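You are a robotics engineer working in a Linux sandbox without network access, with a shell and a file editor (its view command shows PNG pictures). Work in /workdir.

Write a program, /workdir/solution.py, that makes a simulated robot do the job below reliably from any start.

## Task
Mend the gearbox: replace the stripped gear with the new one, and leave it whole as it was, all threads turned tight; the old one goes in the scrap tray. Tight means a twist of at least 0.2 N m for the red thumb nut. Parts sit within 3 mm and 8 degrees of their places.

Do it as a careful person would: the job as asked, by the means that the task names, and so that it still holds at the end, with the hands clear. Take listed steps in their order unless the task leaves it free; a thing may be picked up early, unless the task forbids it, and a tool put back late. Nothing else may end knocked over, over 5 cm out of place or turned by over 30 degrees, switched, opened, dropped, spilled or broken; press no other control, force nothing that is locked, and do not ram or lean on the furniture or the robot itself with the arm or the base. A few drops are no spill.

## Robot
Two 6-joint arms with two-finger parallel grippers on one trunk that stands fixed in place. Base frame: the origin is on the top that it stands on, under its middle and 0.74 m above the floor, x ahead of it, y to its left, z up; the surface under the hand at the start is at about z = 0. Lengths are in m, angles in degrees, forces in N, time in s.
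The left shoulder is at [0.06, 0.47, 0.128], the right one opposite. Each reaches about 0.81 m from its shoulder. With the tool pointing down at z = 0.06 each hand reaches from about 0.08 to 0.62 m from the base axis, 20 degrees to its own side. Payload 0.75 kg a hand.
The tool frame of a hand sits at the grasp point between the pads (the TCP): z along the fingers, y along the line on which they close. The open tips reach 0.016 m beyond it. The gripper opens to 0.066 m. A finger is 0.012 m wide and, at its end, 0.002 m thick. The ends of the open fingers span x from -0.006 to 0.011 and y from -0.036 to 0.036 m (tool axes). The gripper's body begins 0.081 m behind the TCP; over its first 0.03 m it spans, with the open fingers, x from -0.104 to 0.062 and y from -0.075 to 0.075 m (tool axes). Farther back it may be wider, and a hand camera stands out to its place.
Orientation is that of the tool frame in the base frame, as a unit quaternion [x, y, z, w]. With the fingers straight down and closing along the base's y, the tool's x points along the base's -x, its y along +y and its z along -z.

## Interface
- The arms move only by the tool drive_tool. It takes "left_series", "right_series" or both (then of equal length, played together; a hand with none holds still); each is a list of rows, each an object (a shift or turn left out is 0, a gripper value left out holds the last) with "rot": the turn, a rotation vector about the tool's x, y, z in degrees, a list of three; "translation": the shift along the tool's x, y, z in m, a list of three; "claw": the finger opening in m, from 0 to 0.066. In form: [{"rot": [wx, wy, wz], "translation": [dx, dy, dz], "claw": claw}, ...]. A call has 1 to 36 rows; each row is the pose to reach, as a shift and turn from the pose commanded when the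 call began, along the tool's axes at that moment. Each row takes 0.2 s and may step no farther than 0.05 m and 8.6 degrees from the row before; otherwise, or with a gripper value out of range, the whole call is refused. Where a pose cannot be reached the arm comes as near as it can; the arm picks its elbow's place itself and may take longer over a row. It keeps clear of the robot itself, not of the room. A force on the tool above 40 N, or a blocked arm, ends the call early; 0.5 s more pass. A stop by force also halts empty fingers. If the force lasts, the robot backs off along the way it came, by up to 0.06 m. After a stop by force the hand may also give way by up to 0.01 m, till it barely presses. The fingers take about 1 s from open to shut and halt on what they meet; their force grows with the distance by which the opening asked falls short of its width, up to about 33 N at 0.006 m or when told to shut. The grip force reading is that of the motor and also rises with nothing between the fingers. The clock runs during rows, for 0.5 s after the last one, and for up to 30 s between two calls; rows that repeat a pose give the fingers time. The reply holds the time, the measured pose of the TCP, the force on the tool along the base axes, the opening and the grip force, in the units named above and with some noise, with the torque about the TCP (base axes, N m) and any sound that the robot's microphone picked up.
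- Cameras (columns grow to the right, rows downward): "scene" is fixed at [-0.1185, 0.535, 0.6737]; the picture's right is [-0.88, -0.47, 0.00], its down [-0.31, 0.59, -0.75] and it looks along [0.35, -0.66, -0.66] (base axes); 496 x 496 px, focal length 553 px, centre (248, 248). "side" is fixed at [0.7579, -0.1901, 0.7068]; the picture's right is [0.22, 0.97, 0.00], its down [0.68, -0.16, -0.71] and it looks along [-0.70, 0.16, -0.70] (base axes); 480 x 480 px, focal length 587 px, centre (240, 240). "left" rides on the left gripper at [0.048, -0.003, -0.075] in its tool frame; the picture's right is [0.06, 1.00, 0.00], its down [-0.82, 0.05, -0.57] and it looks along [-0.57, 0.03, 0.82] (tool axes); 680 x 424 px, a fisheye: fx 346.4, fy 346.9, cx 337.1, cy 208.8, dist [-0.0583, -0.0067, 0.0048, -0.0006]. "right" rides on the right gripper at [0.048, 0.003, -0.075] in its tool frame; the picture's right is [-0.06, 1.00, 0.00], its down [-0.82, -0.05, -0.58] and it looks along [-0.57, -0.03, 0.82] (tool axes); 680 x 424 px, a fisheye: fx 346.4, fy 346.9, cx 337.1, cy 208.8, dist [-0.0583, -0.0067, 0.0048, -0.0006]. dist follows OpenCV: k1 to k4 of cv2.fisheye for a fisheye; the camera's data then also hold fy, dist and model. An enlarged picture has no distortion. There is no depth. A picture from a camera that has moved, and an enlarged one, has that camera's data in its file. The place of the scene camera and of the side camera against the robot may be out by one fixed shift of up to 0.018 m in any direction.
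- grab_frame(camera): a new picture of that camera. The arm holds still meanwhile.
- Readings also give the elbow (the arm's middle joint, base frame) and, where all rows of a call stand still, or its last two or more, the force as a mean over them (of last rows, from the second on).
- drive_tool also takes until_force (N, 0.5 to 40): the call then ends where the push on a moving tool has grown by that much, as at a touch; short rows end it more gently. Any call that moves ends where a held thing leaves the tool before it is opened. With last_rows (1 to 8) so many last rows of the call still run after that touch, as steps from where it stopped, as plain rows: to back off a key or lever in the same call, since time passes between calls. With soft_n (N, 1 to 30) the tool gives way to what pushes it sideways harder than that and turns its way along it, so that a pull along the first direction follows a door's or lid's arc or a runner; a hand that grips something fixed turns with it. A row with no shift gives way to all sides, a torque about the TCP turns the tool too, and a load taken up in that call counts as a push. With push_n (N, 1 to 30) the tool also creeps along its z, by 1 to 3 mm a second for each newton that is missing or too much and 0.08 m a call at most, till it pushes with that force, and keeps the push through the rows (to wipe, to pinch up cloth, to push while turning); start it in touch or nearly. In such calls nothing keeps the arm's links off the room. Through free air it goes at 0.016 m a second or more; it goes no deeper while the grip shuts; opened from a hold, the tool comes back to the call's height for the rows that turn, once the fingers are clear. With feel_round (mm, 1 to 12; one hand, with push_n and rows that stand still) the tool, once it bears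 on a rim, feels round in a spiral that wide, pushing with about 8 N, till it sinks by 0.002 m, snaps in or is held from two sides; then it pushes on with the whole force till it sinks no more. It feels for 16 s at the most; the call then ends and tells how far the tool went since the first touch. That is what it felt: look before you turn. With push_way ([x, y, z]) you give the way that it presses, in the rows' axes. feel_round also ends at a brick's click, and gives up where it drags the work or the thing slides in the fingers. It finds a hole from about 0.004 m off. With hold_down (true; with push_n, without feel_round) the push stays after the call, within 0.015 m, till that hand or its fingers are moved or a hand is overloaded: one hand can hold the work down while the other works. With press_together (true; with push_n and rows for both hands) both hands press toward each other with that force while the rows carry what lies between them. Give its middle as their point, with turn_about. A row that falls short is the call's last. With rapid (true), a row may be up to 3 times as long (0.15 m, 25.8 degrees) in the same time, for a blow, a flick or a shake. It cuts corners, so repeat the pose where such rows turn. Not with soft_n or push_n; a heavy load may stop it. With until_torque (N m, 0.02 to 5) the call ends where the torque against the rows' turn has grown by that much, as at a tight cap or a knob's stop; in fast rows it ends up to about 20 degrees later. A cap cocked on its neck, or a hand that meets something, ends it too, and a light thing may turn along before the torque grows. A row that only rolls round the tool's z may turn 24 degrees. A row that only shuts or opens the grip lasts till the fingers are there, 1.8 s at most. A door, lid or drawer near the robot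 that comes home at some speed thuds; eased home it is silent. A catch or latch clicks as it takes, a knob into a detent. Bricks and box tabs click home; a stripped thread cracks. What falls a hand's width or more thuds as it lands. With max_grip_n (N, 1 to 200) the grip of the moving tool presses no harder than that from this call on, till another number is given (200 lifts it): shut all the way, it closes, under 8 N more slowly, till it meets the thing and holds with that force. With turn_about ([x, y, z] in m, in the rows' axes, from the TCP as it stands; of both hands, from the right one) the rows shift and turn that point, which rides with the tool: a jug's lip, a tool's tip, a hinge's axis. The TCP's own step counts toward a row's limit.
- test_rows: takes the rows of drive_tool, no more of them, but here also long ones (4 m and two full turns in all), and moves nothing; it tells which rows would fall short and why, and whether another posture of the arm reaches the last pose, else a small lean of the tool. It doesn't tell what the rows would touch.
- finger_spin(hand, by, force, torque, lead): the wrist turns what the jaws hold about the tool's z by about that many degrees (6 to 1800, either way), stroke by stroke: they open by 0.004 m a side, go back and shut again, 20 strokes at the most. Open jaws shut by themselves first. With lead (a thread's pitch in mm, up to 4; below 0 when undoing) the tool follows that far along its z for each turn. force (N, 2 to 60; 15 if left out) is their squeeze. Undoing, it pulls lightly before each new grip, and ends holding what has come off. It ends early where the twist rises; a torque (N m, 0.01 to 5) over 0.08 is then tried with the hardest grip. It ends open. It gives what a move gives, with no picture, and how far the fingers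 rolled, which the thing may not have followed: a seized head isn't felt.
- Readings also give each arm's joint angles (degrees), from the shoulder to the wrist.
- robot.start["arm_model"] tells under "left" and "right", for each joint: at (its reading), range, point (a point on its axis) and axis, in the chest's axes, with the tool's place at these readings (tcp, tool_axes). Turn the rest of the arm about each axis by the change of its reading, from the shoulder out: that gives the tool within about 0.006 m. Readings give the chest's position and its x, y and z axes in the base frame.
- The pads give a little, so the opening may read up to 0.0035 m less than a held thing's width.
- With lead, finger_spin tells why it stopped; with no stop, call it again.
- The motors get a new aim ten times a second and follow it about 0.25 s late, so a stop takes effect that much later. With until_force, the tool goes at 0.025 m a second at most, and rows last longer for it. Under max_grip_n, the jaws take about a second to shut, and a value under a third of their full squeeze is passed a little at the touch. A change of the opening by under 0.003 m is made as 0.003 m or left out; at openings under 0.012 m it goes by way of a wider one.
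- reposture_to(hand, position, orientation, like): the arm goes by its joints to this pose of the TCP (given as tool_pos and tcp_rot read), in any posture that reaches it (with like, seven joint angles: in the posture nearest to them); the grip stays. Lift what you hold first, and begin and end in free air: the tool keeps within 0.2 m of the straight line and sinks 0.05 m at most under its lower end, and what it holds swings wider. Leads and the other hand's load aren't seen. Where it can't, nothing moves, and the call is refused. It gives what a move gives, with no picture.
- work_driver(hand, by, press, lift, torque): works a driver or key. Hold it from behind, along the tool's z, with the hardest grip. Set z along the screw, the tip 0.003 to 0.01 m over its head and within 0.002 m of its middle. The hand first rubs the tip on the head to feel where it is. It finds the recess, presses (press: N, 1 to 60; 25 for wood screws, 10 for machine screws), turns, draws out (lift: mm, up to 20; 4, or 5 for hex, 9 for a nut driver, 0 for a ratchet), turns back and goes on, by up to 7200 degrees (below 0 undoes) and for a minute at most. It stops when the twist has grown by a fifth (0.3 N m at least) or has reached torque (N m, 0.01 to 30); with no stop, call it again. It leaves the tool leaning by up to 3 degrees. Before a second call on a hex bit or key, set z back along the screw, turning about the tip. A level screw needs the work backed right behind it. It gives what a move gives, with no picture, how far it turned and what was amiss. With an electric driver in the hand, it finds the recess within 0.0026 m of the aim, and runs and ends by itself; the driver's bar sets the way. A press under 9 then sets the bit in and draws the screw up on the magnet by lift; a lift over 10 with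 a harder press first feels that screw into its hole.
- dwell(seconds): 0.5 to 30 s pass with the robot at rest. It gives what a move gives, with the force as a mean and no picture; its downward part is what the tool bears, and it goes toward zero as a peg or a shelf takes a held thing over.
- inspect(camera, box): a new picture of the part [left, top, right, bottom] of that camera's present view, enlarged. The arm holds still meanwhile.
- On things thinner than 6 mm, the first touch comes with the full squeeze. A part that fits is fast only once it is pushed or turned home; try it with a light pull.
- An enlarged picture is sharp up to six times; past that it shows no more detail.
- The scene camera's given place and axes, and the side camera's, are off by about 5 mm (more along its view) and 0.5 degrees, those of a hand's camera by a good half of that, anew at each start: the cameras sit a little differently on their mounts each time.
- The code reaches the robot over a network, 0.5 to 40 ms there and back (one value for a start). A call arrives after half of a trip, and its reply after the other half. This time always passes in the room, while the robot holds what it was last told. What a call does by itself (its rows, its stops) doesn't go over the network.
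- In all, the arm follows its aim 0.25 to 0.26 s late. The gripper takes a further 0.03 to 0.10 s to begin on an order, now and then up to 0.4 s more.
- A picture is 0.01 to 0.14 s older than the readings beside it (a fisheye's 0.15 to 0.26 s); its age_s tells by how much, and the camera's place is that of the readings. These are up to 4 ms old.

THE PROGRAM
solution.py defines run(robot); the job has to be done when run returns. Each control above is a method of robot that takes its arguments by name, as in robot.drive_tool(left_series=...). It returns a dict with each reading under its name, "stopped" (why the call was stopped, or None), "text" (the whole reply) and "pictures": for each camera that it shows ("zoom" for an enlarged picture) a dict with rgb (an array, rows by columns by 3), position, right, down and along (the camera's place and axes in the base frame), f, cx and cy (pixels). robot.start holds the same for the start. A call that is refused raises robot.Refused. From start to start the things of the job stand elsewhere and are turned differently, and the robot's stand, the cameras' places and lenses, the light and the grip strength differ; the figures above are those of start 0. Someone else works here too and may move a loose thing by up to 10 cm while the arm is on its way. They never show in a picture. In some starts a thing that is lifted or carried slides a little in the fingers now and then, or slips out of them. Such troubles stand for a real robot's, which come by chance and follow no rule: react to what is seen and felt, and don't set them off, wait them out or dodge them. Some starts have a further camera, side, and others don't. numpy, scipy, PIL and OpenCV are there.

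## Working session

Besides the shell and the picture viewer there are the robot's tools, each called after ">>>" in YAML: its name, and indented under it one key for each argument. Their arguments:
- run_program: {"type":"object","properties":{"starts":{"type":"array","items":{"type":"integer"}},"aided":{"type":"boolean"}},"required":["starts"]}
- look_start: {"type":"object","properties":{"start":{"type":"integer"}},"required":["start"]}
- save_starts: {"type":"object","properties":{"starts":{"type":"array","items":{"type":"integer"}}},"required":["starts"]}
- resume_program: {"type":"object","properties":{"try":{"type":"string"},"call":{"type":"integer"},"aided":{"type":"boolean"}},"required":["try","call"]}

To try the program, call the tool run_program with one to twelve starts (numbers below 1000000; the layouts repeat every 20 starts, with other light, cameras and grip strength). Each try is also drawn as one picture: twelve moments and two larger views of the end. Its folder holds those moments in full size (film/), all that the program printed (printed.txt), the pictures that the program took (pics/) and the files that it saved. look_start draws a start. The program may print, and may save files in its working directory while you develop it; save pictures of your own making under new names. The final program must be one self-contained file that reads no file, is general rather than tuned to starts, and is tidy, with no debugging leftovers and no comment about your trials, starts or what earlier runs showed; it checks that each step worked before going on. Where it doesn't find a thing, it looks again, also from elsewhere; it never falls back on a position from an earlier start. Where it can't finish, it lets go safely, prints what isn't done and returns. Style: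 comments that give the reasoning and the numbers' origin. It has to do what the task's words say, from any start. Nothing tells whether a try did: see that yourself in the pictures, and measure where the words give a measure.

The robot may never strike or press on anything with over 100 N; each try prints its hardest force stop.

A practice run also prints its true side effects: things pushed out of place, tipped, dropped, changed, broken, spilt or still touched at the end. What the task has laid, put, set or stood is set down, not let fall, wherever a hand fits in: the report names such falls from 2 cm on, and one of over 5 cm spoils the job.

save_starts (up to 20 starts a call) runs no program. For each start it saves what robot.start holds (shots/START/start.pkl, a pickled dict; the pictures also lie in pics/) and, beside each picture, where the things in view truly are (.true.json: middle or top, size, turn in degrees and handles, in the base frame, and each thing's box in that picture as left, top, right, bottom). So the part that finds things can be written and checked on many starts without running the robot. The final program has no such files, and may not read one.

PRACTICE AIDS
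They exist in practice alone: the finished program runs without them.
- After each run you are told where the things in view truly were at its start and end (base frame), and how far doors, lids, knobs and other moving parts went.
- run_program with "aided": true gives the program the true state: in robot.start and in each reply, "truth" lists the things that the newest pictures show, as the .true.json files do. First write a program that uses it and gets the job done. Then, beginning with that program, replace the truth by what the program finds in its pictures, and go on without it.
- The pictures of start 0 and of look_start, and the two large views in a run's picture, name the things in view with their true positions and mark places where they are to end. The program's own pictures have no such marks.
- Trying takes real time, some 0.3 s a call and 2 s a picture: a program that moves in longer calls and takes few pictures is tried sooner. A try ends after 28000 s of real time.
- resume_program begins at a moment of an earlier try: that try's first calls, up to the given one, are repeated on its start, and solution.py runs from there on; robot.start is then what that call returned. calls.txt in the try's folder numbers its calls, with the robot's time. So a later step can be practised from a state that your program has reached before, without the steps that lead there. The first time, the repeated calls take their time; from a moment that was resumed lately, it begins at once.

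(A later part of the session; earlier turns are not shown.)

```bash
cd /workdir/dev; cat src/10_geometry.py src/20_view.py; cat /tmp/t.py
```

```text
"""Mends the gearbox: takes off the nuts, the bridge and the gears, scraps the stripped gear and builds it all up again.

A part finds its pin from 2.5 mm off at the most, while the arm's readings are
some millimetres and degrees out. So everything is found with the two hand
cameras, by fitting the outlines of known shapes. Each picture that shows the
gearbox also calibrates the arm that took it, and a held part is seen again in
the fingers before it is placed. The program keeps its own model of the arms'
joints, so that it can plan within their limits and make up for their friction.

Every step checks its result. After a mishap (a part moved, slid or fell) the
step is taken up again from what the pictures then show.

Lengths are in metres and angles in radians. A pose is a 4 x 4 matrix, in the
base frame unless another is named.
"""
from collections import namedtuple

import cv2
import numpy as np
from scipy import ndimage
from scipy.spatial.transform import Rotation

UP = np.array([0.0, 0.0, 1.0])
DEG = np.pi / 180


class Trouble(Exception):
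    """A step did not work. The caller tries again or gives the job up."""


# ---------------------------------------------------------------- rigid motions

def frame(turn=None, at=(0, 0, 0)):
    """4 x 4 pose from a rotation matrix and a position."""
    pose = np.eye(4)
    if turn is not None:
        pose[:3, :3] = turn
    pose[:3, 3] = at
    return pose


def rotation(vector):
    return cv2.Rodrigues(np.asarray(vector, float))[0]


def rotvec(matrix):
    return Rotation.from_matrix(matrix[:3, :3]).as_rotvec()


def swing_onto(a, b):
    """The shortest rotation that takes one unit vector to another."""
    axis = np.cross(a, b)
    return rotation(axis * np.arctan2(norm(axis), a @ b) / (norm(axis) + 1e-12))


def flat(x, y, z=0.0, yaw=0.0):
    """Pose of something that stands level, turned by yaw."""
    return frame(rotation([0, 0, yaw]), (x, y, z))


def yaw_of(pose):
    return np.arctan2(pose[1, 0] - pose[0, 1], pose[0, 0] + pose[1, 1])


def tilt_of(pose):
    return np.arccos(np.clip(pose[2, 2], -1, 1))


def inverse(pose):
    return frame(pose[:3, :3].T, -pose[:3, :3].T @ pose[:3, 3])


def carry(pose, points):
    return np.asarray(points, float) @ pose[:3, :3].T + pose[:3, 3]


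def raised(pose, height):
    return frame(pose[:3, :3], pose[:3, 3] + height * UP)


def levelled(pose):
    """The pose without its tilt, where that is no more than a picture's error."""
    return flat(*pose[:3, 3], yaw_of(pose)) if tilt_of(pose) < 5 * DEG else pose


def nudged(pose, step):
    """The pose shifted by step[:3] and turned about its own origin by step[3:]."""
    return frame(rotation(step[3:6]) @ pose[:3, :3], pose[:3, 3] + step[:3])


def gap(goal, pose):
    """The step that nudged() needs to bring pose to goal."""
    return np.r_[goal[:3, 3] - pose[:3, 3], rotvec(goal[:3, :3] @ pose[:3, :3].T)]


def pieces_of(step, shift, turn):
    """Into how many pieces a step must be cut, if each may shift and turn only so far."""
    return int(max(1, np.ceil(norm(step[:3]) / shift), np.ceil(norm(step[3:]) / turn)))


def squared_up(matrix):
    u, _, v = np.linalg.svd(np.asarray(matrix, float))
    return u @ v


def norm(v):
    return np.linalg.norm(v, axis=-1)


def unit(v):
    return v / norm(v)


def wrapped(angle, period=2 * np.pi):
    return (angle + period / 2) % period - period / 2


def jacobian(fun, x, step=1e-5):
    base = fun(x)
    return base, np.stack([(fun(x + step * e) - base) / step for e in np.eye(len(x))], -1)


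def lattice(*axes):
    """All combinations of the axes' values, one to a row."""
    return np.stack(np.meshgrid(*axes, indexing="ij"), -1).reshape(-1, len(axes)).astype(float)


def span(reach, step):
    """Values from -reach to reach, with 0 among them."""
    n = int(np.ceil(reach / step - 1e-9))
    return np.arange(-n, n + 1) * step


class Belief:
    """One joint Gaussian estimate of all that the pictures calibrate, in named blocks."""

    def __init__(self):
        self.x, self.cov, self.blocks = np.zeros(0), np.zeros((0, 0)), {}

    def add(self, name, spread):
        self.blocks[name] = slice(len(self.x), len(self.x) + len(spread))
        self.x, self.cov = np.pad(self.x, (0, len(spread))), np.pad(self.cov, (0, len(spread)))
        self.loosen(name, spread)

    def of(self, name, x=None):
        return (self.x if x is None else x)[self.blocks[name]]

    def loosen(self, name, spread, keep=1.0):
        """Keeps that share of a block's value and adds fresh uncertainty to it."""
        block = self.blocks[name]
        self.x[block] *= keep
        self.cov[block] *= keep
        self.cov[:, block] *= keep
        self.cov[block, block] += np.diag(np.square(spread))


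# ---------------------------------------------------------------- pictures

class View:
    """One picture with its lens. `pose` is the camera's place: as read, until a better one is known."""

    def __init__(self, picture):
        self.rgb = cv2.GaussianBlur(picture["rgb"].astype(np.float32), (0, 0), 0.6)
        self.size = np.array(self.rgb.shape[1::-1])
        axes = np.array([picture["right"], picture["down"], picture["along"]]).T
        self.pose = frame(squared_up(axes), picture["position"])
        self.focal = np.array([picture["f"], picture.get("fy", picture["f"])])
        self.centre = np.array([picture["cx"], picture["cy"]]) - 0.5  # array indices name the pixels' middles
        self.dist = picture["dist"] if picture.get("model") == "fisheye" else None
        self.free = np.ones(self.rgb.shape[:2], np.uint8)
        self.fits = []  # DEV
        if self.dist is not None:
            # The fisheye's round border lies about 345 px from its centre.
            self.free[:] = 0
            cv2.circle(self.free, tuple(int(c) for c in self.centre), 330, 1, -1)

    def _bend(self, angle):
        a, k = angle * angle, self.dist
        return 1 + a * (k[0] + a * (k[1] + a * (k[2] + a * k[3])))

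    def pixels(self, points):
        """Where points, given in the camera's frame, lie in the picture."""
        xy, z = points[..., :2], points[..., 2:]
        if self.dist is None:
            return self.centre + self.focal * xy / np.maximum(z, 1e-4)
        radius = norm(xy)[..., None] + 1e-12
        angle = np.minimum(np.arctan2(radius, z), 1.5)
        return self.centre + self.focal * xy / radius * angle * self._bend(angle)

    def project(self, points):
        """The same for points in the base frame."""
        return self.pixels(carry(inverse(self.pose), points))

    def ground(self, pixels, height):
        """Where the pixels' rays meet the level plane at that height."""
        xy = (np.asarray(pixels, float) - self.centre) / self.focal
        radius = norm(xy)[..., None] + 1e-12
        angle = np.arctan(radius)
        if self.dist is not None:
            for _ in range(8):
                angle = radius / self._bend(angle)
        rays = np.concatenate([xy / radius * np.sin(angle), np.cos(angle)], -1) @ self.pose[:3, :3].T
        return self.pose[:3, 3] + rays * (height - self.pose[2, 3]) / np.minimum(rays[..., 2:], -1e-3)

    def colours(self, pixels):
        p = np.asarray(pixels, np.float32).reshape(-1, 2)
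        grid = np.pad(p, ((0, -len(p) % 256), (0, 0))).reshape(-1, 256, 2)  # remap wants a picture-shaped map
        found = cv2.remap(self.rgb, grid, None, cv2.INTER_LINEAR, borderMode=cv2.BORDER_REPLICATE)
        return found.reshape(-1, 3)[:len(p)].reshape(np.shape(pixels)[:-1] + (3,))

    def shows(self, pixels, margin=3):
        """Which pixels lie in the picture and are not hidden by the hand or its load."""
        inside = np.all((pixels >= margin) & (pixels < self.size - margin), -1)
        p = np.clip(pixels, 0, self.size - 1).astype(int)
        return inside & (self.free[p[..., 1], p[..., 0]] > 0)

    def hide(self, points, grow=3):
        """Marks the convex hull of points (base frame) as hidden."""
        hull = cv2.convexHull(np.clip(self.project(points), -5000, 5000).astype(np.int32))
        cv2.fillConvexPoly(self.free, hull, 0)
        cv2.polylines(self.free, [hull], True, 0, 2 * grow)


# Colours are judged by ratios, since brightness and cast differ between cameras. The
# limits, here and further on, lie between the values sampled from pictures of each thing.

def light(rgb):
    return rgb.mean(-1) + 8  # the offset keeps grain in the shadows from passing for a hue


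def tint(rgb, name):
    """How strongly a colour leans to a hue, whatever the brightness (grey is 0)."""
    r, g, b = rgb[..., 0], rgb[..., 1], rgb[..., 2]
    lead = {"green": lambda: g - np.maximum(r, b), "blue": lambda: b - np.maximum(r, g),
            "red": lambda: r - np.maximum(g, b), "yellow": lambda: np.minimum(r, g) - b}[name]()
    return lead / light(rgb)


def is_mat(rgb):
    """The green mat covers the bench, and nothing else on it is green."""
    return (tint(rgb, "green") > 0.12) & (light(rgb) > 35)


# ---------------------------------------------------------------- fitting outlines

# Kinds of edge: the mix of red, green and blue that falls from inside to
# outside, and a test of the colours on the two sides. The further kind "any"
# takes whatever change of colour it meets.
EDGE_KINDS = {
    "on_mat": ((0.5, -1, 0.5), lambda i, o: is_mat(o) & (tint(i, "green") < 0.6 * tint(o, "green"))),
    "pale": ((0.33, 0.34, 0.33), lambda i, o: (light(i) > 1.3 * light(o)) & (tint(i, "yellow") < 0.2)
             & (np.maximum(tint(o, "blue"), tint(o, "red")) < 0.3)),
    "brass": ((0.5, 0.5, -1), lambda i, o: (tint(i, "yellow") > 0.08) & (tint(o, "yellow") < 0.6 * tint(i, "yellow"))),
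    "blue": ((-0.5, -0.5, 1), lambda i, o: (tint(i, "blue") > 0.25) & (tint(o, "blue") < 0.6 * tint(i, "blue"))),
    "red": ((1, -0.5, -0.5), lambda i, o: (tint(i, "red") > 0.4) & (tint(o, "red") < 0.5 * tint(i, "red"))),
    "dark": ((-0.33, -0.34, -0.33), lambda i, o: light(o) > 1.25 * light(i)),
}


class Edges:
    """Points on a model's edges, each with its tangent, its outward side and its kind."""

    FIELDS = ("points", "along", "out", "kind")

    def __init__(self, pieces):
        for k, name in enumerate(self.FIELDS):
            setattr(self, name, np.concatenate([piece[k] for piece in pieces]))

    def only(self, keep):
        return Edges([[getattr(self, name)[keep] for name in self.FIELDS]])

    def moved(self, pose):
        turn = pose[:3, :3].T
        return carry(pose, self.points), self.along @ turn, self.out @ turn, self.kind


def edge_piece(points, along, out, kind):
    along, out = np.broadcast_to(along, points.shape), np.broadcast_to(out, points.shape)
    return points, along, out, np.array([kind] * len(points), object)


def line_edge(a, b, out, kind, spacing=0.003):
    a, b = np.asarray(a, float), np.asarray(b, float)
    n = max(2, int(norm(b - a) / spacing))
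    return edge_piece(a + (np.arange(n)[:, None] + 0.5) / n * (b - a), unit(b - a), np.array(out, float), kind)


def radial(angles):
    return np.c_[np.cos(angles), np.sin(angles), 0 * angles]


def hole_edge(centre, radius, n=12):
    out = radial(np.arange(n) * 2 * np.pi / n)
    return edge_piece(centre + radius * out, np.cross(UP, out), -out, "any")


def seek_edges(view, edges, reach):
    """Searches across edges (camera frame). Gives the pixels found, their normals, and which were found and shown."""
    at = view.pixels(edges.points)
    along = view.pixels(edges.points + 1e-4 * edges.along) - at
    along /= norm(along)[:, None] + 1e-12
    normal = np.c_[-along[:, 1], along[:, 0]]
    normal *= np.sign(np.sum(normal * (view.pixels(edges.points + 1e-4 * edges.out) - at), 1))[:, None]
    # Half-pixel steps; the slope is taken over 2 px and the two sides' colours 2.5 px away.
    offsets = np.arange(-reach - 3, reach + 3.01, 0.5)
    across = at[:, None] + offsets[:, None] * normal[:, None]
    profile = sum(view.colours(across + s * along[:, None]) for s in (-0.8, 0, 0.8)) / 3
    slope, allowed = np.zeros((len(at), len(offsets) - 10)), np.zeros((len(at), len(offsets) - 10), bool)
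    for kind in set(edges.kind):
        these = edges.kind == kind
        p = profile[these]
        change = p[:, 3:-7] - p[:, 7:-3]
        if kind == "any":
            slope[these], allowed[these] = norm(change) / np.sqrt(3), True
        else:
            mix, test = EDGE_KINDS[kind]
            slope[these], allowed[these] = change @ np.array(mix, np.float32), test(p[:, :-10], p[:, 10:])
    offsets = offsets[5:-5]
    peak = (slope[:, 1:-1] >= slope[:, :-2]) & (slope[:, 1:-1] > slope[:, 2:]) & (slope[:, 1:-1] > 3)
    score = slope[:, 1:-1] * (peak & allowed[:, 1:-1]) / (1 + (offsets[1:-1] / reach) ** 2)
    rows, best = np.arange(len(at)), score.argmax(1) + 1
    a, b, c = (slope[rows, best + k] for k in (-1, 0, 1))
    shift = offsets[best] + 0.25 * (a - c) / np.minimum(a - 2 * b + c, -1e-6)
    found = at + np.clip(shift, -reach, reach)[:, None] * normal
    shown = view.shows(at) & (profile.min((1, 2)) < 240)  # where all is burnt out to white, no edge can show
    return found, normal, (score.max(1) > 0) & view.shows(found) & shown, shown


class Fit:
    """Result of fit_edges: parameters, their covariance, and how many and what share of the edges were met."""

    def __init__(self, x, cov, met=0, share=0.0):
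        self.x, self.cov, self.met, self.share = x, cov, met, share


def fit_edges(view, models, place, x, cov, reaches, guess=None):
    """Moves rigid bodies until their edges lie on the picture's.

    place(x) gives each body's pose in the camera's frame, and its model gives
    its Edges as an eye at some place sees them. x and cov are the prior;
    `reaches` are the search ranges in pixels, round by round.
    """
    prior, mean = np.linalg.inv(cov), x
    x = np.array(x if guess is None else guess, float)
    for reach in reaches:
        poses = place(x)
        bodies = [model(inverse(pose)[:3, 3]) for model, pose in zip(models, poses)]
        found, normal, valid, shown = seek_edges(view, Edges([b.moved(p) for b, p in zip(bodies, poses)]), reach)
        if valid.sum() < 8:
            return Fit(mean, cov)

        def misses(v):
            points = np.vstack([carry(pose, body.points) for body, pose in zip(bodies, place(v))])
            return np.sum((view.pixels(points) - found) * normal, 1)

        miss, slope = jacobian(misses, x)
        for scale in np.maximum(0.5, reach * np.array([0.5, 0.3, 0.15])):
            # Robust weights: a wrong edge far from the model has almost no pull.
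            # Neighbouring samples share their errors, so each counts as 1.5 px at best.
            weight = valid / (1 + (miss / scale) ** 2) ** 2 / max(scale, 1.5) ** 2
            information = slope.T @ (slope * weight[:, None]) + prior
            x = x - np.linalg.solve(information, slope.T @ (weight * miss) + prior @ (x - mean))
            miss = misses(x)
    met = valid & (np.abs(miss) < 1.0)
    fit = Fit(x, np.linalg.inv(information), int(met.sum()), met.sum() / max(shown.sum(), 1))
    fit.debug = (view.pixels(np.vstack([carry(p, b.points) for b, p in zip(bodies, place(x))])), valid, shown, miss)  # DEV
    return fit


def outline_scores(view, edges, poses, across):
    """For each pose (camera frame): how plainly the colour changes across the model's edges, from 0 to 1."""
    samples = np.stack([edges.points - across * edges.out, edges.points + across * edges.out])
    at = view.pixels(np.einsum("nij,kpj->knpi", poses[:, :3, :3], samples, optimize=True) + poses[:, None, :3, 3])
    inside, outside = view.colours(at)
    change, shown = norm(inside - outside), view.shows(at).all(0)
    plainness = change / (change + 0.3 * light(inside + outside))
    # A pose that shows few of its edges must not win by chance.
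    return (plainness * shown).sum(1) / (shown.sum(1) + 0.15 * len(edges.points))
exec(open('/workdir/dev/dbg.py').read())
d='/workdir/runs/043_start119'
M=ck(d+'/ck_11.pkl'); L=moves(d); a=M.arms[0]
for n in range(349,359):
    if n in L:
        s,path,q,f,t,w,st=L[n]; print(n,s,len(path),st,f,w)
        for p in path[[0,1,2,len(path)//2,-1]] if len(path)>4 else path: print('   ',np.degrees(p).round(1),mm(a.chain.pose(p)[:3,3]))
        print('  q',np.degrees(q).round(1),mm(a.chain.pose(q)[:3,3]))
```

```bash
cd /workdir/dev; cat src/50_arm.py; sed -n 1,235p src/30_models.py
```

```text
# ---------------------------------------------------------------- the arms

LOG = []  # DEV
def about(axis, angles):
    """Rotation matrices about the y (1) or z (2) axis, for any shape of angles."""
    a, b = (axis + 1) % 3, (axis + 2) % 3
    turn = np.zeros(np.shape(angles) + (3, 3))
    turn[..., axis, axis] = 1
    turn[..., a, a] = turn[..., b, b] = np.cos(angles)
    turn[..., b, a] = np.sin(angles)
    turn[..., a, b] = -turn[..., b, a]
    return turn


def hand_turn(yaw, lean=0.0):
    """Tool orientation. At yaw 0 the fingers close along y and the camera is on the -x side.

    A lean turns the tool about the closing line, so the pads stay upright;
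    above zero it moves the wrist away from the camera's side.
    """
    return about(2, yaw) @ about(1, np.pi + np.asarray(lean))


class Chain:
    """Kinematics of one arm (waist, shoulder, elbow, roll, pitch, roll), sized from the robot's own model."""

    JOINTS = [0, 1, 3, 4, 5, 6]  # the third of the seven readings is a dummy
    # The robot's guard against itself halts the waist at 77 degrees and the elbow
    # from 154, and near zero pitch the two rolls fall into line. Plans keep clear of all three.
    WAIST_LIMIT, ELBOW_LIMIT, LEAST_PITCH = 75 * DEG, 148 * DEG, 15 * DEG

    def __init__(self, start, side):
        model = start["arm_model"][side]
        points = np.array(model["point"])[self.JOINTS]
        self.shoulder = points[1] + start["chest position"]
        self.sense = np.sign(model["axis"][0][2])
        upper = points[2] - points[1]
        self.upper, self.fore, self.hand = norm(upper), norm(points[4] - points[2]), norm(model["tcp"] - points[4])
        ahead = np.cross(model["axis"][1], UP)
        self.crook = np.arctan2(upper @ ahead, upper[2]) - model["at"][1] * DEG
        self.low, self.high = (np.radians(model["range"])[self.JOINTS] + (4 * DEG, -4 * DEG)).T
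        self.high[0], self.high[2], self.low[4] = self.WAIST_LIMIT, self.ELBOW_LIMIT, self.LEAST_PITCH

    def links(self, q):
        """The elbow's and the wrist's places and the tool's orientation."""
        waist = about(2, self.sense * q[0])
        forearm = waist @ about(1, q[1] + q[2])
        elbow = self.shoulder + self.upper * waist @ (np.sin(q[1] + self.crook), 0, np.cos(q[1] + self.crook))
        turn = forearm @ about(2, self.sense * q[3]) @ about(1, q[4]) @ about(2, self.sense * q[5])
        return elbow, elbow + self.fore * forearm[:, 2], turn

    def pose(self, q):
        _, wrist, turn = self.links(q)
        return frame(turn, wrist + self.hand * turn[:, 2])

    def joints(self, poses):
        """Joint angles, elbow up, for one pose or a stack. Out of reach, the arm comes out straight."""
        x, y, z = np.moveaxis(poses[..., :3, 3] - self.hand * poses[..., :3, 2] - self.shoulder, -1, 0)
        a, b, waist = self.upper, self.fore, np.arctan2(y, x)
        bend = np.arccos(np.clip((x * x + y * y + z * z - a * a - b * b) / (2 * a * b), -1, 1))
        rise = np.arctan2(np.hypot(x, y), z) - np.arctan2(b * np.sin(bend), a + b * np.cos(bend))
        w = np.swapaxes(about(2, waist) @ about(1, rise + bend), -1, -2) @ poses[..., :3, :3]
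        rolls = np.arctan2(w[..., 1, 2], w[..., 0, 2]), np.arctan2(w[..., 2, 1], -w[..., 2, 0])
        return np.stack([self.sense * waist, rise - self.crook, bend + self.crook,
                         self.sense * rolls[0], np.arccos(np.clip(w[..., 2, 2], -1, 1)), self.sense * rolls[1]], -1)

    def allows(self, q, leeway=0.0, roll=80 * DEG):
        """Whether the arm works well at these angles. Only a hand that points sideways needs more forearm `roll`."""
        bent = q[..., 2] - self.crook > 25 * DEG - 10 * leeway  # a nearly straight arm cannot correct its reach
        return np.all((q >= self.low - leeway) & (q <= self.high + leeway), -1) & bent & (np.abs(q[..., 3]) < roll)


class Arm:
    """Moves one arm by its joints, allowing for their friction and for what the pictures calibrate.

    The true joint angles are the read ones plus offsets that stay the same
    through a job. What these do not explain is a small "local" error of the
    tool's pose, which is forgotten as the hand moves on.
    """

    LOCAL = np.r_[[0.0006] * 3, [0.15 * DEG] * 3]

    def __init__(self, robot, side, belief):
        self.robot, self.side, self.belief = robot, side, belief
        self.chain = Chain(robot.start, side)
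        # The robot's data allow the hand some millimetres and 2 to 6 degrees, so most of that must lie
        # in the wrist. They allow the camera about 3 mm and 0.3 degrees on its mount.
        belief.add((side, "joints"), np.radians([0.6, 0.6, 0.7, 2.5, 2.5, 2.5]))
        belief.add((side, "mount"), [0.003] * 3 + [0.005] * 3)
        belief.add((side, "local"), self.LOCAL)
        self.sign = s = 1 if side == "left" else -1
        # The camera's place on the hand, from the robot's data; the two hands mirror each other.
        axes = [[s * 0.060, -0.8165, -0.5743], [0.9982, s * 0.049, s * 0.0347], [0, -0.5753, 0.818]]
        self.mount = frame(squared_up(axes), (0.0477, -s * 0.003, -0.075))
        self.q = self.goal = None
        self.note(robot.start)
        self.aim, self.aim_known = self.q + self.sag(self.q), False
        # How far an aim must lead before its joint slides, backward and forward; every free move refines it.
        self.slip = np.outer((-1, 1), np.radians([0.15, 0.9, 0.5, 0.15, 0.25, 0.25]))

    def note(self, reply):
        """Takes in a reply. Joint angles (read to 0.1 degree) and tool pose (0.1 mm) refine each other."""
        q = np.radians(reply[self.side + "_joint angles"])[Chain.JOINTS]
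        read = frame(Rotation.from_quat(reply[self.side + "_tcp_rot"]).as_matrix(), reply[self.side + "_tool_pos"])
        miss, slope = jacobian(lambda v: np.repeat([1e4, 500], 3) * gap(read, self.chain.pose(v)), q)
        q -= np.linalg.solve(slope.T @ slope + np.eye(6) / (0.1 * DEG) ** 2, slope.T @ miss)
        if self.q is not None:
            keep = np.exp(-norm(q - self.q) / (40 * DEG))
            self.belief.loosen((self.side, "local"), self.LOCAL * np.sqrt(1 - keep ** 2), keep)
        self.q, self.width = q, reply[self.side + "_width"]
        short = "out of reach" in reply.get("text", "")
        self.stopped = "was stopped by force" if reply.get("stopped") else "could not reach" if short else None
        self.force, self.torque = np.array(reply[self.side + "_force"]), np.array(reply[self.side + "_torque"])

    def tool_at(self, q, x=None):
        offsets, local = (self.belief.of((self.side, name), x) for name in ("joints", "local"))
        return nudged(self.chain.pose(q + offsets), local)

    @property
    def tool(self):
        return self.tool_at(self.q)

    def lens(self, x=None):
        """The camera's pose in the tool's frame."""
        return nudged(self.mount, self.belief.of((self.side, "mount"), x))

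    def joints_for(self, goals):
        local = self.belief.of((self.side, "local"))
        goals = np.array(goals, float)
        goals[..., :3, :3] = rotation(-local[3:]) @ goals[..., :3, :3]
        goals[..., :3, 3] -= local[:3]
        return self.chain.joints(goals) - self.belief.of((self.side, "joints"))

    def play(self, aims, claw=None):
        """Sends joint aims as rows, cut finer where a step is more than a row may take.

        With a `claw`, the arm first eases off, so that the hand does not
        spring or creep, and the fingers move before the aims follow.
        """
        path = [self.aim]
        for aim in ([] if claw is None else [self.eased()] * 2) + list(aims):
            step = gap(self.chain.pose(aim), self.chain.pose(path[-1]))
            # A row may take 0.05 m and 8.6 degrees, or 24 degrees if it only rolls.
            turn = 23 * DEG if np.array_equal(aim[:5], path[-1][:5]) else 8 * DEG
            path += list(np.linspace(path[-1], aim, 1 + pieces_of(step, 0.045, turn))[1:])
        for first in range(1, len(path), 36):
            origin, rows, turn = inverse(self.chain.pose(self.aim)), [], np.zeros(3)
            for aim in path[first:first + 36]:
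                step = origin @ self.chain.pose(aim)
                short = rotvec(step)
                turn = min(short, short * (1 - 2 * np.pi / max(norm(short), 1e-9)), key=lambda v: norm(v - turn))
                rows.append({"translation": step[:3, 3].round(6).tolist(), "rot": np.degrees(turn).round(4).tolist()})
            if claw is not None and first == 1:
                next(row for before, row in zip(rows, rows[1:]) if row == before)["claw"] = float(claw)
            self.note(self.robot.drive_tool(**{self.side + "_series": rows}))
            self.aim = aim.copy()
            LOG.append((self.side, np.array(path[first - 1:first + 36]), self.q, self.force, self.torque, self.width, self.stopped))  # DEV
            if self.stopped:
                self.aim, self.aim_known = self.q, False  # the robot now aims about where the tool stands
                return

    def restate_aim(self):
        """Rows count from the robot's last aim, which it never tells. In free air, this sets it outright."""
        pose = self.chain.pose(self.q + self.sag(self.q))
        try:
            self.note(self.robot.reposture_to(hand=self.side, position=pose[:3, 3].tolist(),
                                              orientation=Rotation.from_matrix(pose[:3, :3]).as_quat().tolist(),
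                                              like=np.degrees(np.insert(self.q, 2, 0)).tolist()))
            self.aim, self.aim_known = self.chain.joints(pose), True
        except self.robot.Refused:
            pass  # the guess is near enough to go on with, and the next crossing tries again

    def sag(self, q):
        """Aim minus angle that holds the arm's weight, from the shoulder's and the elbow's lag at many reaches."""
        upper, fore = np.sin(q[1] + self.chain.crook), np.sin(q[1] + q[2])
        return np.radians([0, -0.85 * upper - 0.95 * fore, -0.3 * fore, 0, 0, 0])

    def eased(self):
        """The aim in the middle of the joints' friction, at which the tool pushes on nothing."""
        return self.q + self.sag(self.q) + self.slip.mean(0)

    def give(self):
        """How far to aim past a touch for a light push: half a degree at the shoulder or elbow, some 3 to 6 N."""
        rates = (self.joints_for(raised(self.tool, 0.001)) - self.q)[1:3] / 0.001
        return np.clip(0.5 * DEG / np.abs(rates).max(), 0.0015, 0.004)

    def follow(self, path, touching=False, rest=2, claw=None):
        """Leads the joints along a path, each aim running ahead of its joint by the slip.

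        With a `claw` the fingers move first. At the end `rest` rows hold still,
        and unless the tool is `touching` something, the lag left refines the slip.
        """
        self.goal, stands, way, aims = self.tool_at(path[-1]), self.q, np.full(6, -1), []
        lead = (self.aim if claw is None else self.eased()) - self.q - self.sag(self.q)
        lead = np.clip(lead, *(self.slip + 0.15 * np.outer((1, -1), self.slip[1] - self.slip[0])))
        for q in path:
            # A joint is left alone over a step too small for it to make.
            moves = np.abs(q - stands) > np.radians([0.04, 0.06, 0.06, 0.12, 0.12, 0.2])
            way, stands = np.where(moves, q > stands, way), np.where(moves, q, stands)
            lead = np.where(moves, self.slip[way, range(6)], lead)
            if not aims and len(path) > 1:
                # Take up the slack first, so that all joints start together.
                aims.append(self.q + self.sag(self.q) + lead)
            aims.append(stands + self.sag(stands) + lead)
        self.play(aims + aims[-1:] * rest, claw)
        if not touching and not self.stopped:
            lag = self.aim - self.q - self.sag(self.q)
            for j in np.flatnonzero(way >= 0):
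                self.slip[way[j], j] += 0.5 * (lag[j] - self.slip[way[j], j])
            lack = np.maximum(self.slip[0] - self.slip[1] + 0.1 * DEG, 0)
            self.slip += np.outer((-0.5, 0.5), lack)

    def line(self, goal, step=0.02, **options):
        """Moves the tool straight to a pose, `step` metres to a row."""
        start = self.tool
        way = gap(goal, start)
        n = pieces_of(way, step, 6 * DEG)
        self.follow(self.joints_for([nudged(start, way * (k + 1) / n) for k in range(n)]), **options)

    def settle(self, goal, across=0.0008, tries=6):
        """Works the tool onto a pose in free air. Says whether it is there, to `across` sideways."""
        for n in range(tries + 1):
            miss = gap(goal @ frame(at=TIP), self.tool @ frame(at=TIP))
            there = norm(miss[:2]) < across and abs(miss[2]) < 2 * across and norm(miss[3:]) < 0.4 * DEG + 5 * across
            if there or n == tries or self.stopped:
                return there
            self.follow([self.joints_for(goal)])

    def grip(self, opening):
        self.play([], opening)

    def picture(self):
        """A new picture, with the fingers masked. It may be 0.26 s old, so the arm first rests for longer."""
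        self.note(self.robot.dwell(seconds=0.5))
        view = View(self.robot.grab_frame(camera=self.side)["pictures"][self.side])
        view.arm, view.q, view.width = self, self.q, self.width
        view.pose = self.tool @ self.lens()
        hide_fingers(view, self.tool, self.width)
        return view


# ---------------------------------------------------------------- solids

# A solid is an upright prism with a rounded rectangle as its plan:
# (x, y, half length, half width, rounding radius, bottom, top). The rounding
# adds to the rectangle, so a cylinder has half sizes of zero.

def pillar(x, y, radius, bottom, top):
    return x, y, 0.0, 0.0, radius, bottom, top


def block(x0, x1, y0, y1, bottom, top):
    return (x0 + x1) / 2, (y0 + y1) / 2, (x1 - x0) / 2, (y1 - y0) / 2, 0.0, bottom, top


def plan_distances(solids, points):
    """Seen from above: the distance of each point (column) from each solid (row); below zero inside."""
    s = np.asarray(solids, float)[:, None]
    side = np.abs(points[:, :2] - s[..., :2]) - s[..., 2:4]
    return norm(np.maximum(side, 0)) + np.minimum(side.max(-1), 0) - s[..., 4]


def hidden_by(solids, eye, points, margin=0.001):
    """Which points the solids hide from an eye above them: each sight line is tried at several heights."""
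    hidden = np.zeros(len(points), bool)
    ray = (eye - points) / np.maximum(eye[2] - points[:, 2:], 1e-3)
    for x, y, dx, dy, radius, bottom, top in solids:
        heights = np.linspace(bottom, top, 2 + int((top - bottom) / 0.004))[:, None]
        climb = heights - points[:, 2]
        side = np.abs(points[:, :2] + climb[..., None] * ray[:, :2] - (x, y)) - (dx, dy)
        hidden |= ((climb > 0.0015) & (heights < eye[2]) & (norm(np.maximum(side, 0)) < radius + margin)).any(0)
    return hidden


def skin(solids, spacing=0.008):
    """Points on the upper and lower rims of the solids."""
    points = []
    for x, y, dx, dy, radius, bottom, top in solids:
        out = radial(np.arange(24) * 15 * DEG + 0.01)[:, :2]
        corners = (x, y) + np.sign(out) * (dx, dy) + radius * out
        for a, b in zip(corners, np.roll(corners, -1, 0)):
            line = np.linspace(a, b, int(np.ceil(norm(b - a) / spacing)), endpoint=False)
            points += [(*p, z) for p in line for z in (bottom, top)]
    return np.array(points)


def box_outline(eye, centre, half, top, bottom, kind, corner=0.0, spacing=0.003):
    """Outline of a level box: its foot on the sides that face the eye, its top on the others."""
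    pieces = []
    for axis in (0, 1):
        for sign in (-1, 1):
            out, along = sign * np.eye(3)[axis], np.eye(3)[1 - axis] * (half[1 - axis] - corner - 0.0005)
            middle = np.r_[centre, 0] + out * half[axis]
            middle[2] = bottom if (eye - middle) @ out > 0 else top
            pieces.append(line_edge(middle - along, middle + along, out, kind, spacing))
    return pieces


# ---------------------------------------------------------------- the gearbox

# All sizes in this section and the next were measured in close pictures.
# Gearbox frame: on the bench under the bridge's middle, y along the bridge
# toward the motor's end, x toward the motor's side.
STUD_Y, STUD_TOP, POST_TOP = (0.084, -0.084), 0.092, 0.065
SHAFT_Y, SHAFT_TOP, SHOULDER_Z = (0.034, -0.002, -0.038), 0.076, (0.020, 0.031, 0.042)
BRIDGE_TOP = 0.074
FIXTURE = [block(-0.044, 0.099, -0.126, 0.126, 0.0, 0.008),  # plate
           block(-0.044, 0.042, -0.126, 0.126, 0.0, 0.014)]  # blocks and bolts
CASE_SOLIDS = [pillar(0, y, 0.0075, 0.014, POST_TOP) for y in STUD_Y] \
    + [pillar(0, y, 0.003, POST_TOP, STUD_TOP) for y in STUD_Y] \
    + [pillar(0, y, 0.007, 0.014, z) for y, z in zip(SHAFT_Y, SHOULDER_Z)] \
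    + [pillar(0, y, 0.003, z, SHAFT_TOP) for y, z in zip(SHAFT_Y, SHOULDER_Z)] \
    + [block(0.028, 0.095, 0.046, 0.079, 0.010, 0.043), block(-0.013, 0.028, 0.057, 0.067, 0.020, 0.031)]  # motor, worm
# The robot's own camera mast, and an arm's foot with the room that the robot's guard keeps round it.
MAST = [pillar(0, 0, 0.046, 0, 0.035), pillar(0, 0, 0.035, 0, 0.075), pillar(0, 0, 0.022, 0, 0.9)]
FOOT = [pillar(0, 0, 0.118, 0, 0.03), pillar(0, 0, 0.092, 0, 0.17)]
# The six brass blocks leave the case 1.4 mm of play each way: (x, y, half sizes).
BLOCKS = [(x, y, 0.0042, 0.0133) for x in (-0.0374, 0.0374) for y in (-0.026, 0.026)] \
    + [(0.0, y, 0.0123, 0.0042) for y in (-0.1035, 0.1035)]


def fixture_edges(eye):
    pieces = box_outline(eye, (0.0275, 0), (0.0714, 0.1259), 0.007, 0.002, "on_mat")
    for x, y, dx, dy in BLOCKS:
        pieces += box_outline(eye, (x, y), (dx, dy), 0.0145, 0.0145, "brass", spacing=0.002)
    return Edges(pieces)


def case_edges(eye):
    return Edges(box_outline(eye, (0, 0), (0.032, 0.098), 0.014, 0.014, "pale", 0.008, 0.002))


# ---------------------------------------------------------------- the loose parts

# A part's frame lies in the middle of its underside, with z up.

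class Wheel:
    """A toothed or lobed disc with a bore. Its teeth reach from the height `foot` up to `thickness`.

    `profile` is half a tooth: (radius, share of the pitch from its middle).
    """

    def __init__(self, teeth, profile, foot, thickness, solids, bore, **sizes):
        self.__dict__.update(sizes)
        self.period, self.foot, self.thickness = 2 * np.pi / teeth, foot, thickness
        self.solids, self.height = solids, solids[-1][-1]
        self.plan, self.bore = solids[:1], [hole_edge(self.height * UP, bore, 24)] if bore else []
        radius, share = np.array(profile).T
        self.radii = np.tile(np.r_[radius[::-1], radius], teeth)
        self.angles = (np.arange(teeth)[:, None] + np.r_[-share[::-1], share]).ravel() * self.period
        corners = self.radii[:, None] * radial(self.angles)
        step = np.roll(corners, -1, 0) - corners
        along = step / norm(step)[:, None]
        self.rim = Edges([edge_piece(corners + step / 2, along, np.cross(along, UP), "any")])

    def edges(self, eye):
        """The upper rim and the bore, and the lower rim where the sight line passes the teeth."""
        probe = self.rim.points + 0.0003 * self.rim.out
        sight = probe + np.linspace(0, (self.thickness - self.foot) / eye[2], 8)[:, None, None] * (eye - probe)
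        rim = np.interp(np.arctan2(sight[..., 1], sight[..., 0]), self.angles, self.radii, period=2 * np.pi)
        facing = np.sum((eye - probe) * self.rim.out, 1) > 0.1 * eye[2]
        foot = self.rim.only((norm(sight[..., :2]) > rim).all(0) & facing)
        edges = Edges([foot.moved(flat(0, 0, self.foot)), self.rim.moved(flat(0, 0, self.thickness))] + self.bore)
        return edges.only(~hidden_by(self.solids[1:], eye, edges.points)) if self.solids[1:] else edges


# `across` is the width where the fingers take it, `tip_height` how high their
# ends stay over its underside, and `grip_height` the middle of what they touch.
# A gear is taken by its pinion or hexagon hub, which no neighbour covers.
TEETH = 34, [(0.0265, 0.125), (0.0237, 0.37)]
LOBES = 8, [(0.0139, 0.04), (0.0139, 0.13), (0.0132, 0.27), (0.0127, 0.42)]
GEAR = Wheel(*TEETH, 0.0, 0.010, [pillar(0, 0, 0.0265, 0, 0.010), pillar(0, 0, 0.012, 0.010, 0.022)], 0.0033,
             across=0.019, tip_height=0.0118, grip_height=0.017, pin_top=SHAFT_TOP)
NUT = Wheel(*LOBES, 0.006, 0.015, [pillar(0, 0, 0.014, 0, 0.015)], 0.0033,
            across=0.026, tip_height=0.0025, grip_height=0.0105, pin_top=STUD_TOP)
# The same, fallen upside down: the gear stands on its hub and is taken by its rim, and
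# the nut shows its collar. On this side the bores are countersunk and have no crisp edge.
GEAR.upturned = Wheel(*TEETH, 0.012, 0.022, [pillar(0, 0, 0.0265, 0, 0.022)], None,
                      across=0.050, tip_height=0.0125, grip_height=0.017)
NUT.upturned = Wheel(*LOBES, 0.0, 0.009, [pillar(0, 0, 0.014, 0, 0.009), pillar(0, 0, 0.008, 0.009, 0.015)], None,
                     across=0.026, tip_height=0.0015, grip_height=0.005)


class Bridge:
    """The bearing bridge, along y. Its label lies toward +y, and its holes fit that way only."""
    period, foot, thickness, height = 2 * np.pi, 0.0, 0.009, 0.009
    across, tip_height, grip_height, pin_top = 0.030, 0.0013, 0.005, STUD_TOP
    solids = plan = [(0, 0, 0.005, 0.088, 0.010, 0, 0.009)]
    label = lattice(span(0.003, 0.003), 0.059 + span(0.008, 0.004), [0.009])
    holes = [hole_edge(np.array([0, y, 0.009]), 0.0034) for y in STUD_Y + SHAFT_Y]

    def edges(self, eye):
        out = radial(np.arange(7.5, 360, 15) * DEG)
        corners = np.sign(out) * (0.005, 0.088, 0) + 0.010 * out
        corners[:, 2] = np.where(np.sum((eye - corners) * out, 1) > 0, 0.0005, 0.0085)
        return Edges(box_outline(eye, (0, 0), (0.015, 0.098), 0.0085, 0.0005, "blue", 0.010) + self.holes
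                     + [edge_piece(corners, np.cross(UP, out), out, "blue")])


class Tray:
    period, height, thickness, floor = np.pi, 0.030, 0.030, 0.004
    plan = [block(-0.065, 0.065, -0.055, 0.055, 0, 0.03)]
    solids = [block(x, x + 0.006, -0.055, 0.055, 0, 0.03) for x in (-0.065, 0.059)] \
        + [block(-0.065, 0.065, y, y + 0.006, 0, 0.03) for y in (-0.055, 0.049)]

    def edges(self, eye):
        return Edges(box_outline(eye, (0, 0), (0.065, 0.055), 0.030, 0.0, "red", 0.004, 0.004))


BRIDGE, TRAY = Bridge(), Tray()
BRIDGE.upturned = BRIDGE


def turned_over(model, pose):
    """The same place of a part, with its other face counted as the top."""
    return pose @ frame(rotation([0, np.pi, 0]), model.height * UP)


# ---------------------------------------------------------------- the hand

# The finger's outline in the tool frame, triangulated from pictures at several
# openings: (x, y outward from the pad's face, z).
TIP_FRONT, TIP_BACK = (0.0087, -0.0001, 0.0152), (-0.0012, -0.0001, 0.0152)
OUTER_EDGE = (0.0087, 0.0018, 0.0152), (0.0135, 0.0122, -0.0088)
INNER_EDGE_END = (-0.0142, 0.0035, -0.0208)
TIP = np.array([0.0037, 0.0, 0.0156])  # the middle between the fingers' ends
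TIP_HALF_WIDTH = 0.005
# Sections of a finger, (z, x from, x to, y from, y to), and the boxes of the
# hand's body, (x, y and z ranges), both read from side views.
FINGER_SECTIONS = np.array([(0.0156, -0.0012, 0.0087, 0, 0.002), (-0.039, -0.021, 0.023, 0.005, 0.025),
                            (-0.050, -0.023, 0.031, 0.006, 0.0265), (-0.072, -0.016, 0.024, 0.007, 0.0265)])
BODY_BOXES = [((-0.016, 0.025), (-0.075, 0.075), (-0.100, -0.070)),  # rail
              ((0.025, 0.064), (-0.012, 0.012), (-0.092, -0.068)),  # camera
              ((-0.110, -0.036), (-0.025, 0.025), (-0.142, -0.096)),  # housing on the back
              ((-0.036, 0.030), (-0.030, 0.030), (-0.230, -0.085))]  # motor and wrist


def box_points(box):
    return lattice(*[np.linspace(a, b, 2 + int((b - a) / d)) for (a, b), d in zip(box, (0.014, 0.014, 0.05))])


def finger_points(z):
    """Points all round a finger's section, closer together than a stud is thick."""
    sides = [np.interp(-z, -FINGER_SECTIONS[:, 0], column) for column in FINGER_SECTIONS.T[1:]]
    return skin([block(*sides, z, z)], 0.005)[::2]


BODY_POINTS = np.vstack([box_points(box) for box in BODY_BOXES])
FINGER_SKIN = np.vstack([finger_points(z) for z in np.linspace(0.0156, -0.072, 23)])


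def on_finger(points, side, width):
    return (np.asarray(points, float) + (0, width / 2, 0)) * (1, side, 1)


def finger_edges(width):
    pieces = []
    for side in (-1, 1):
        front, back, end, a, b = on_finger([TIP_FRONT, TIP_BACK, INNER_EDGE_END, *OUTER_EDGE], side, width)
        pieces += [line_edge(a, b, (0.5, side * 0.5, 0.5), "dark", 0.001),
                   line_edge(front - [0.001, 0, 0], back + [0.001, 0, 0], (0, -side * 0.7, 0.7), "dark", 0.0007),
                   line_edge(back, end, (-0.7, -side * 0.7, 0), "dark", 0.0015)]
    return Edges(pieces)


def hide_fingers(view, tool, width):
    """Masks both fingers, each as a blade and a root."""
    blade = [TIP_FRONT, TIP_BACK, OUTER_EDGE[0], (0.0165, 0.019, -0.024), (-0.0175, 0.0044, -0.030),
             (-0.0285, 0.0075, -0.060)]
    root = [(0.0165, 0.005, -0.024), (0.020, 0.005, -0.032), (0.020, 0.030, -0.032), (0.020, 0.070, -0.032),
            (-0.0285, 0.0075, -0.060), (0.015, 0.070, -0.068), (0.015, 0.008, -0.068)]
    for side in (-1, 1):
        for shape in (blade, root):
            view.hide(carry(tool, on_finger(shape, side, width)))
```

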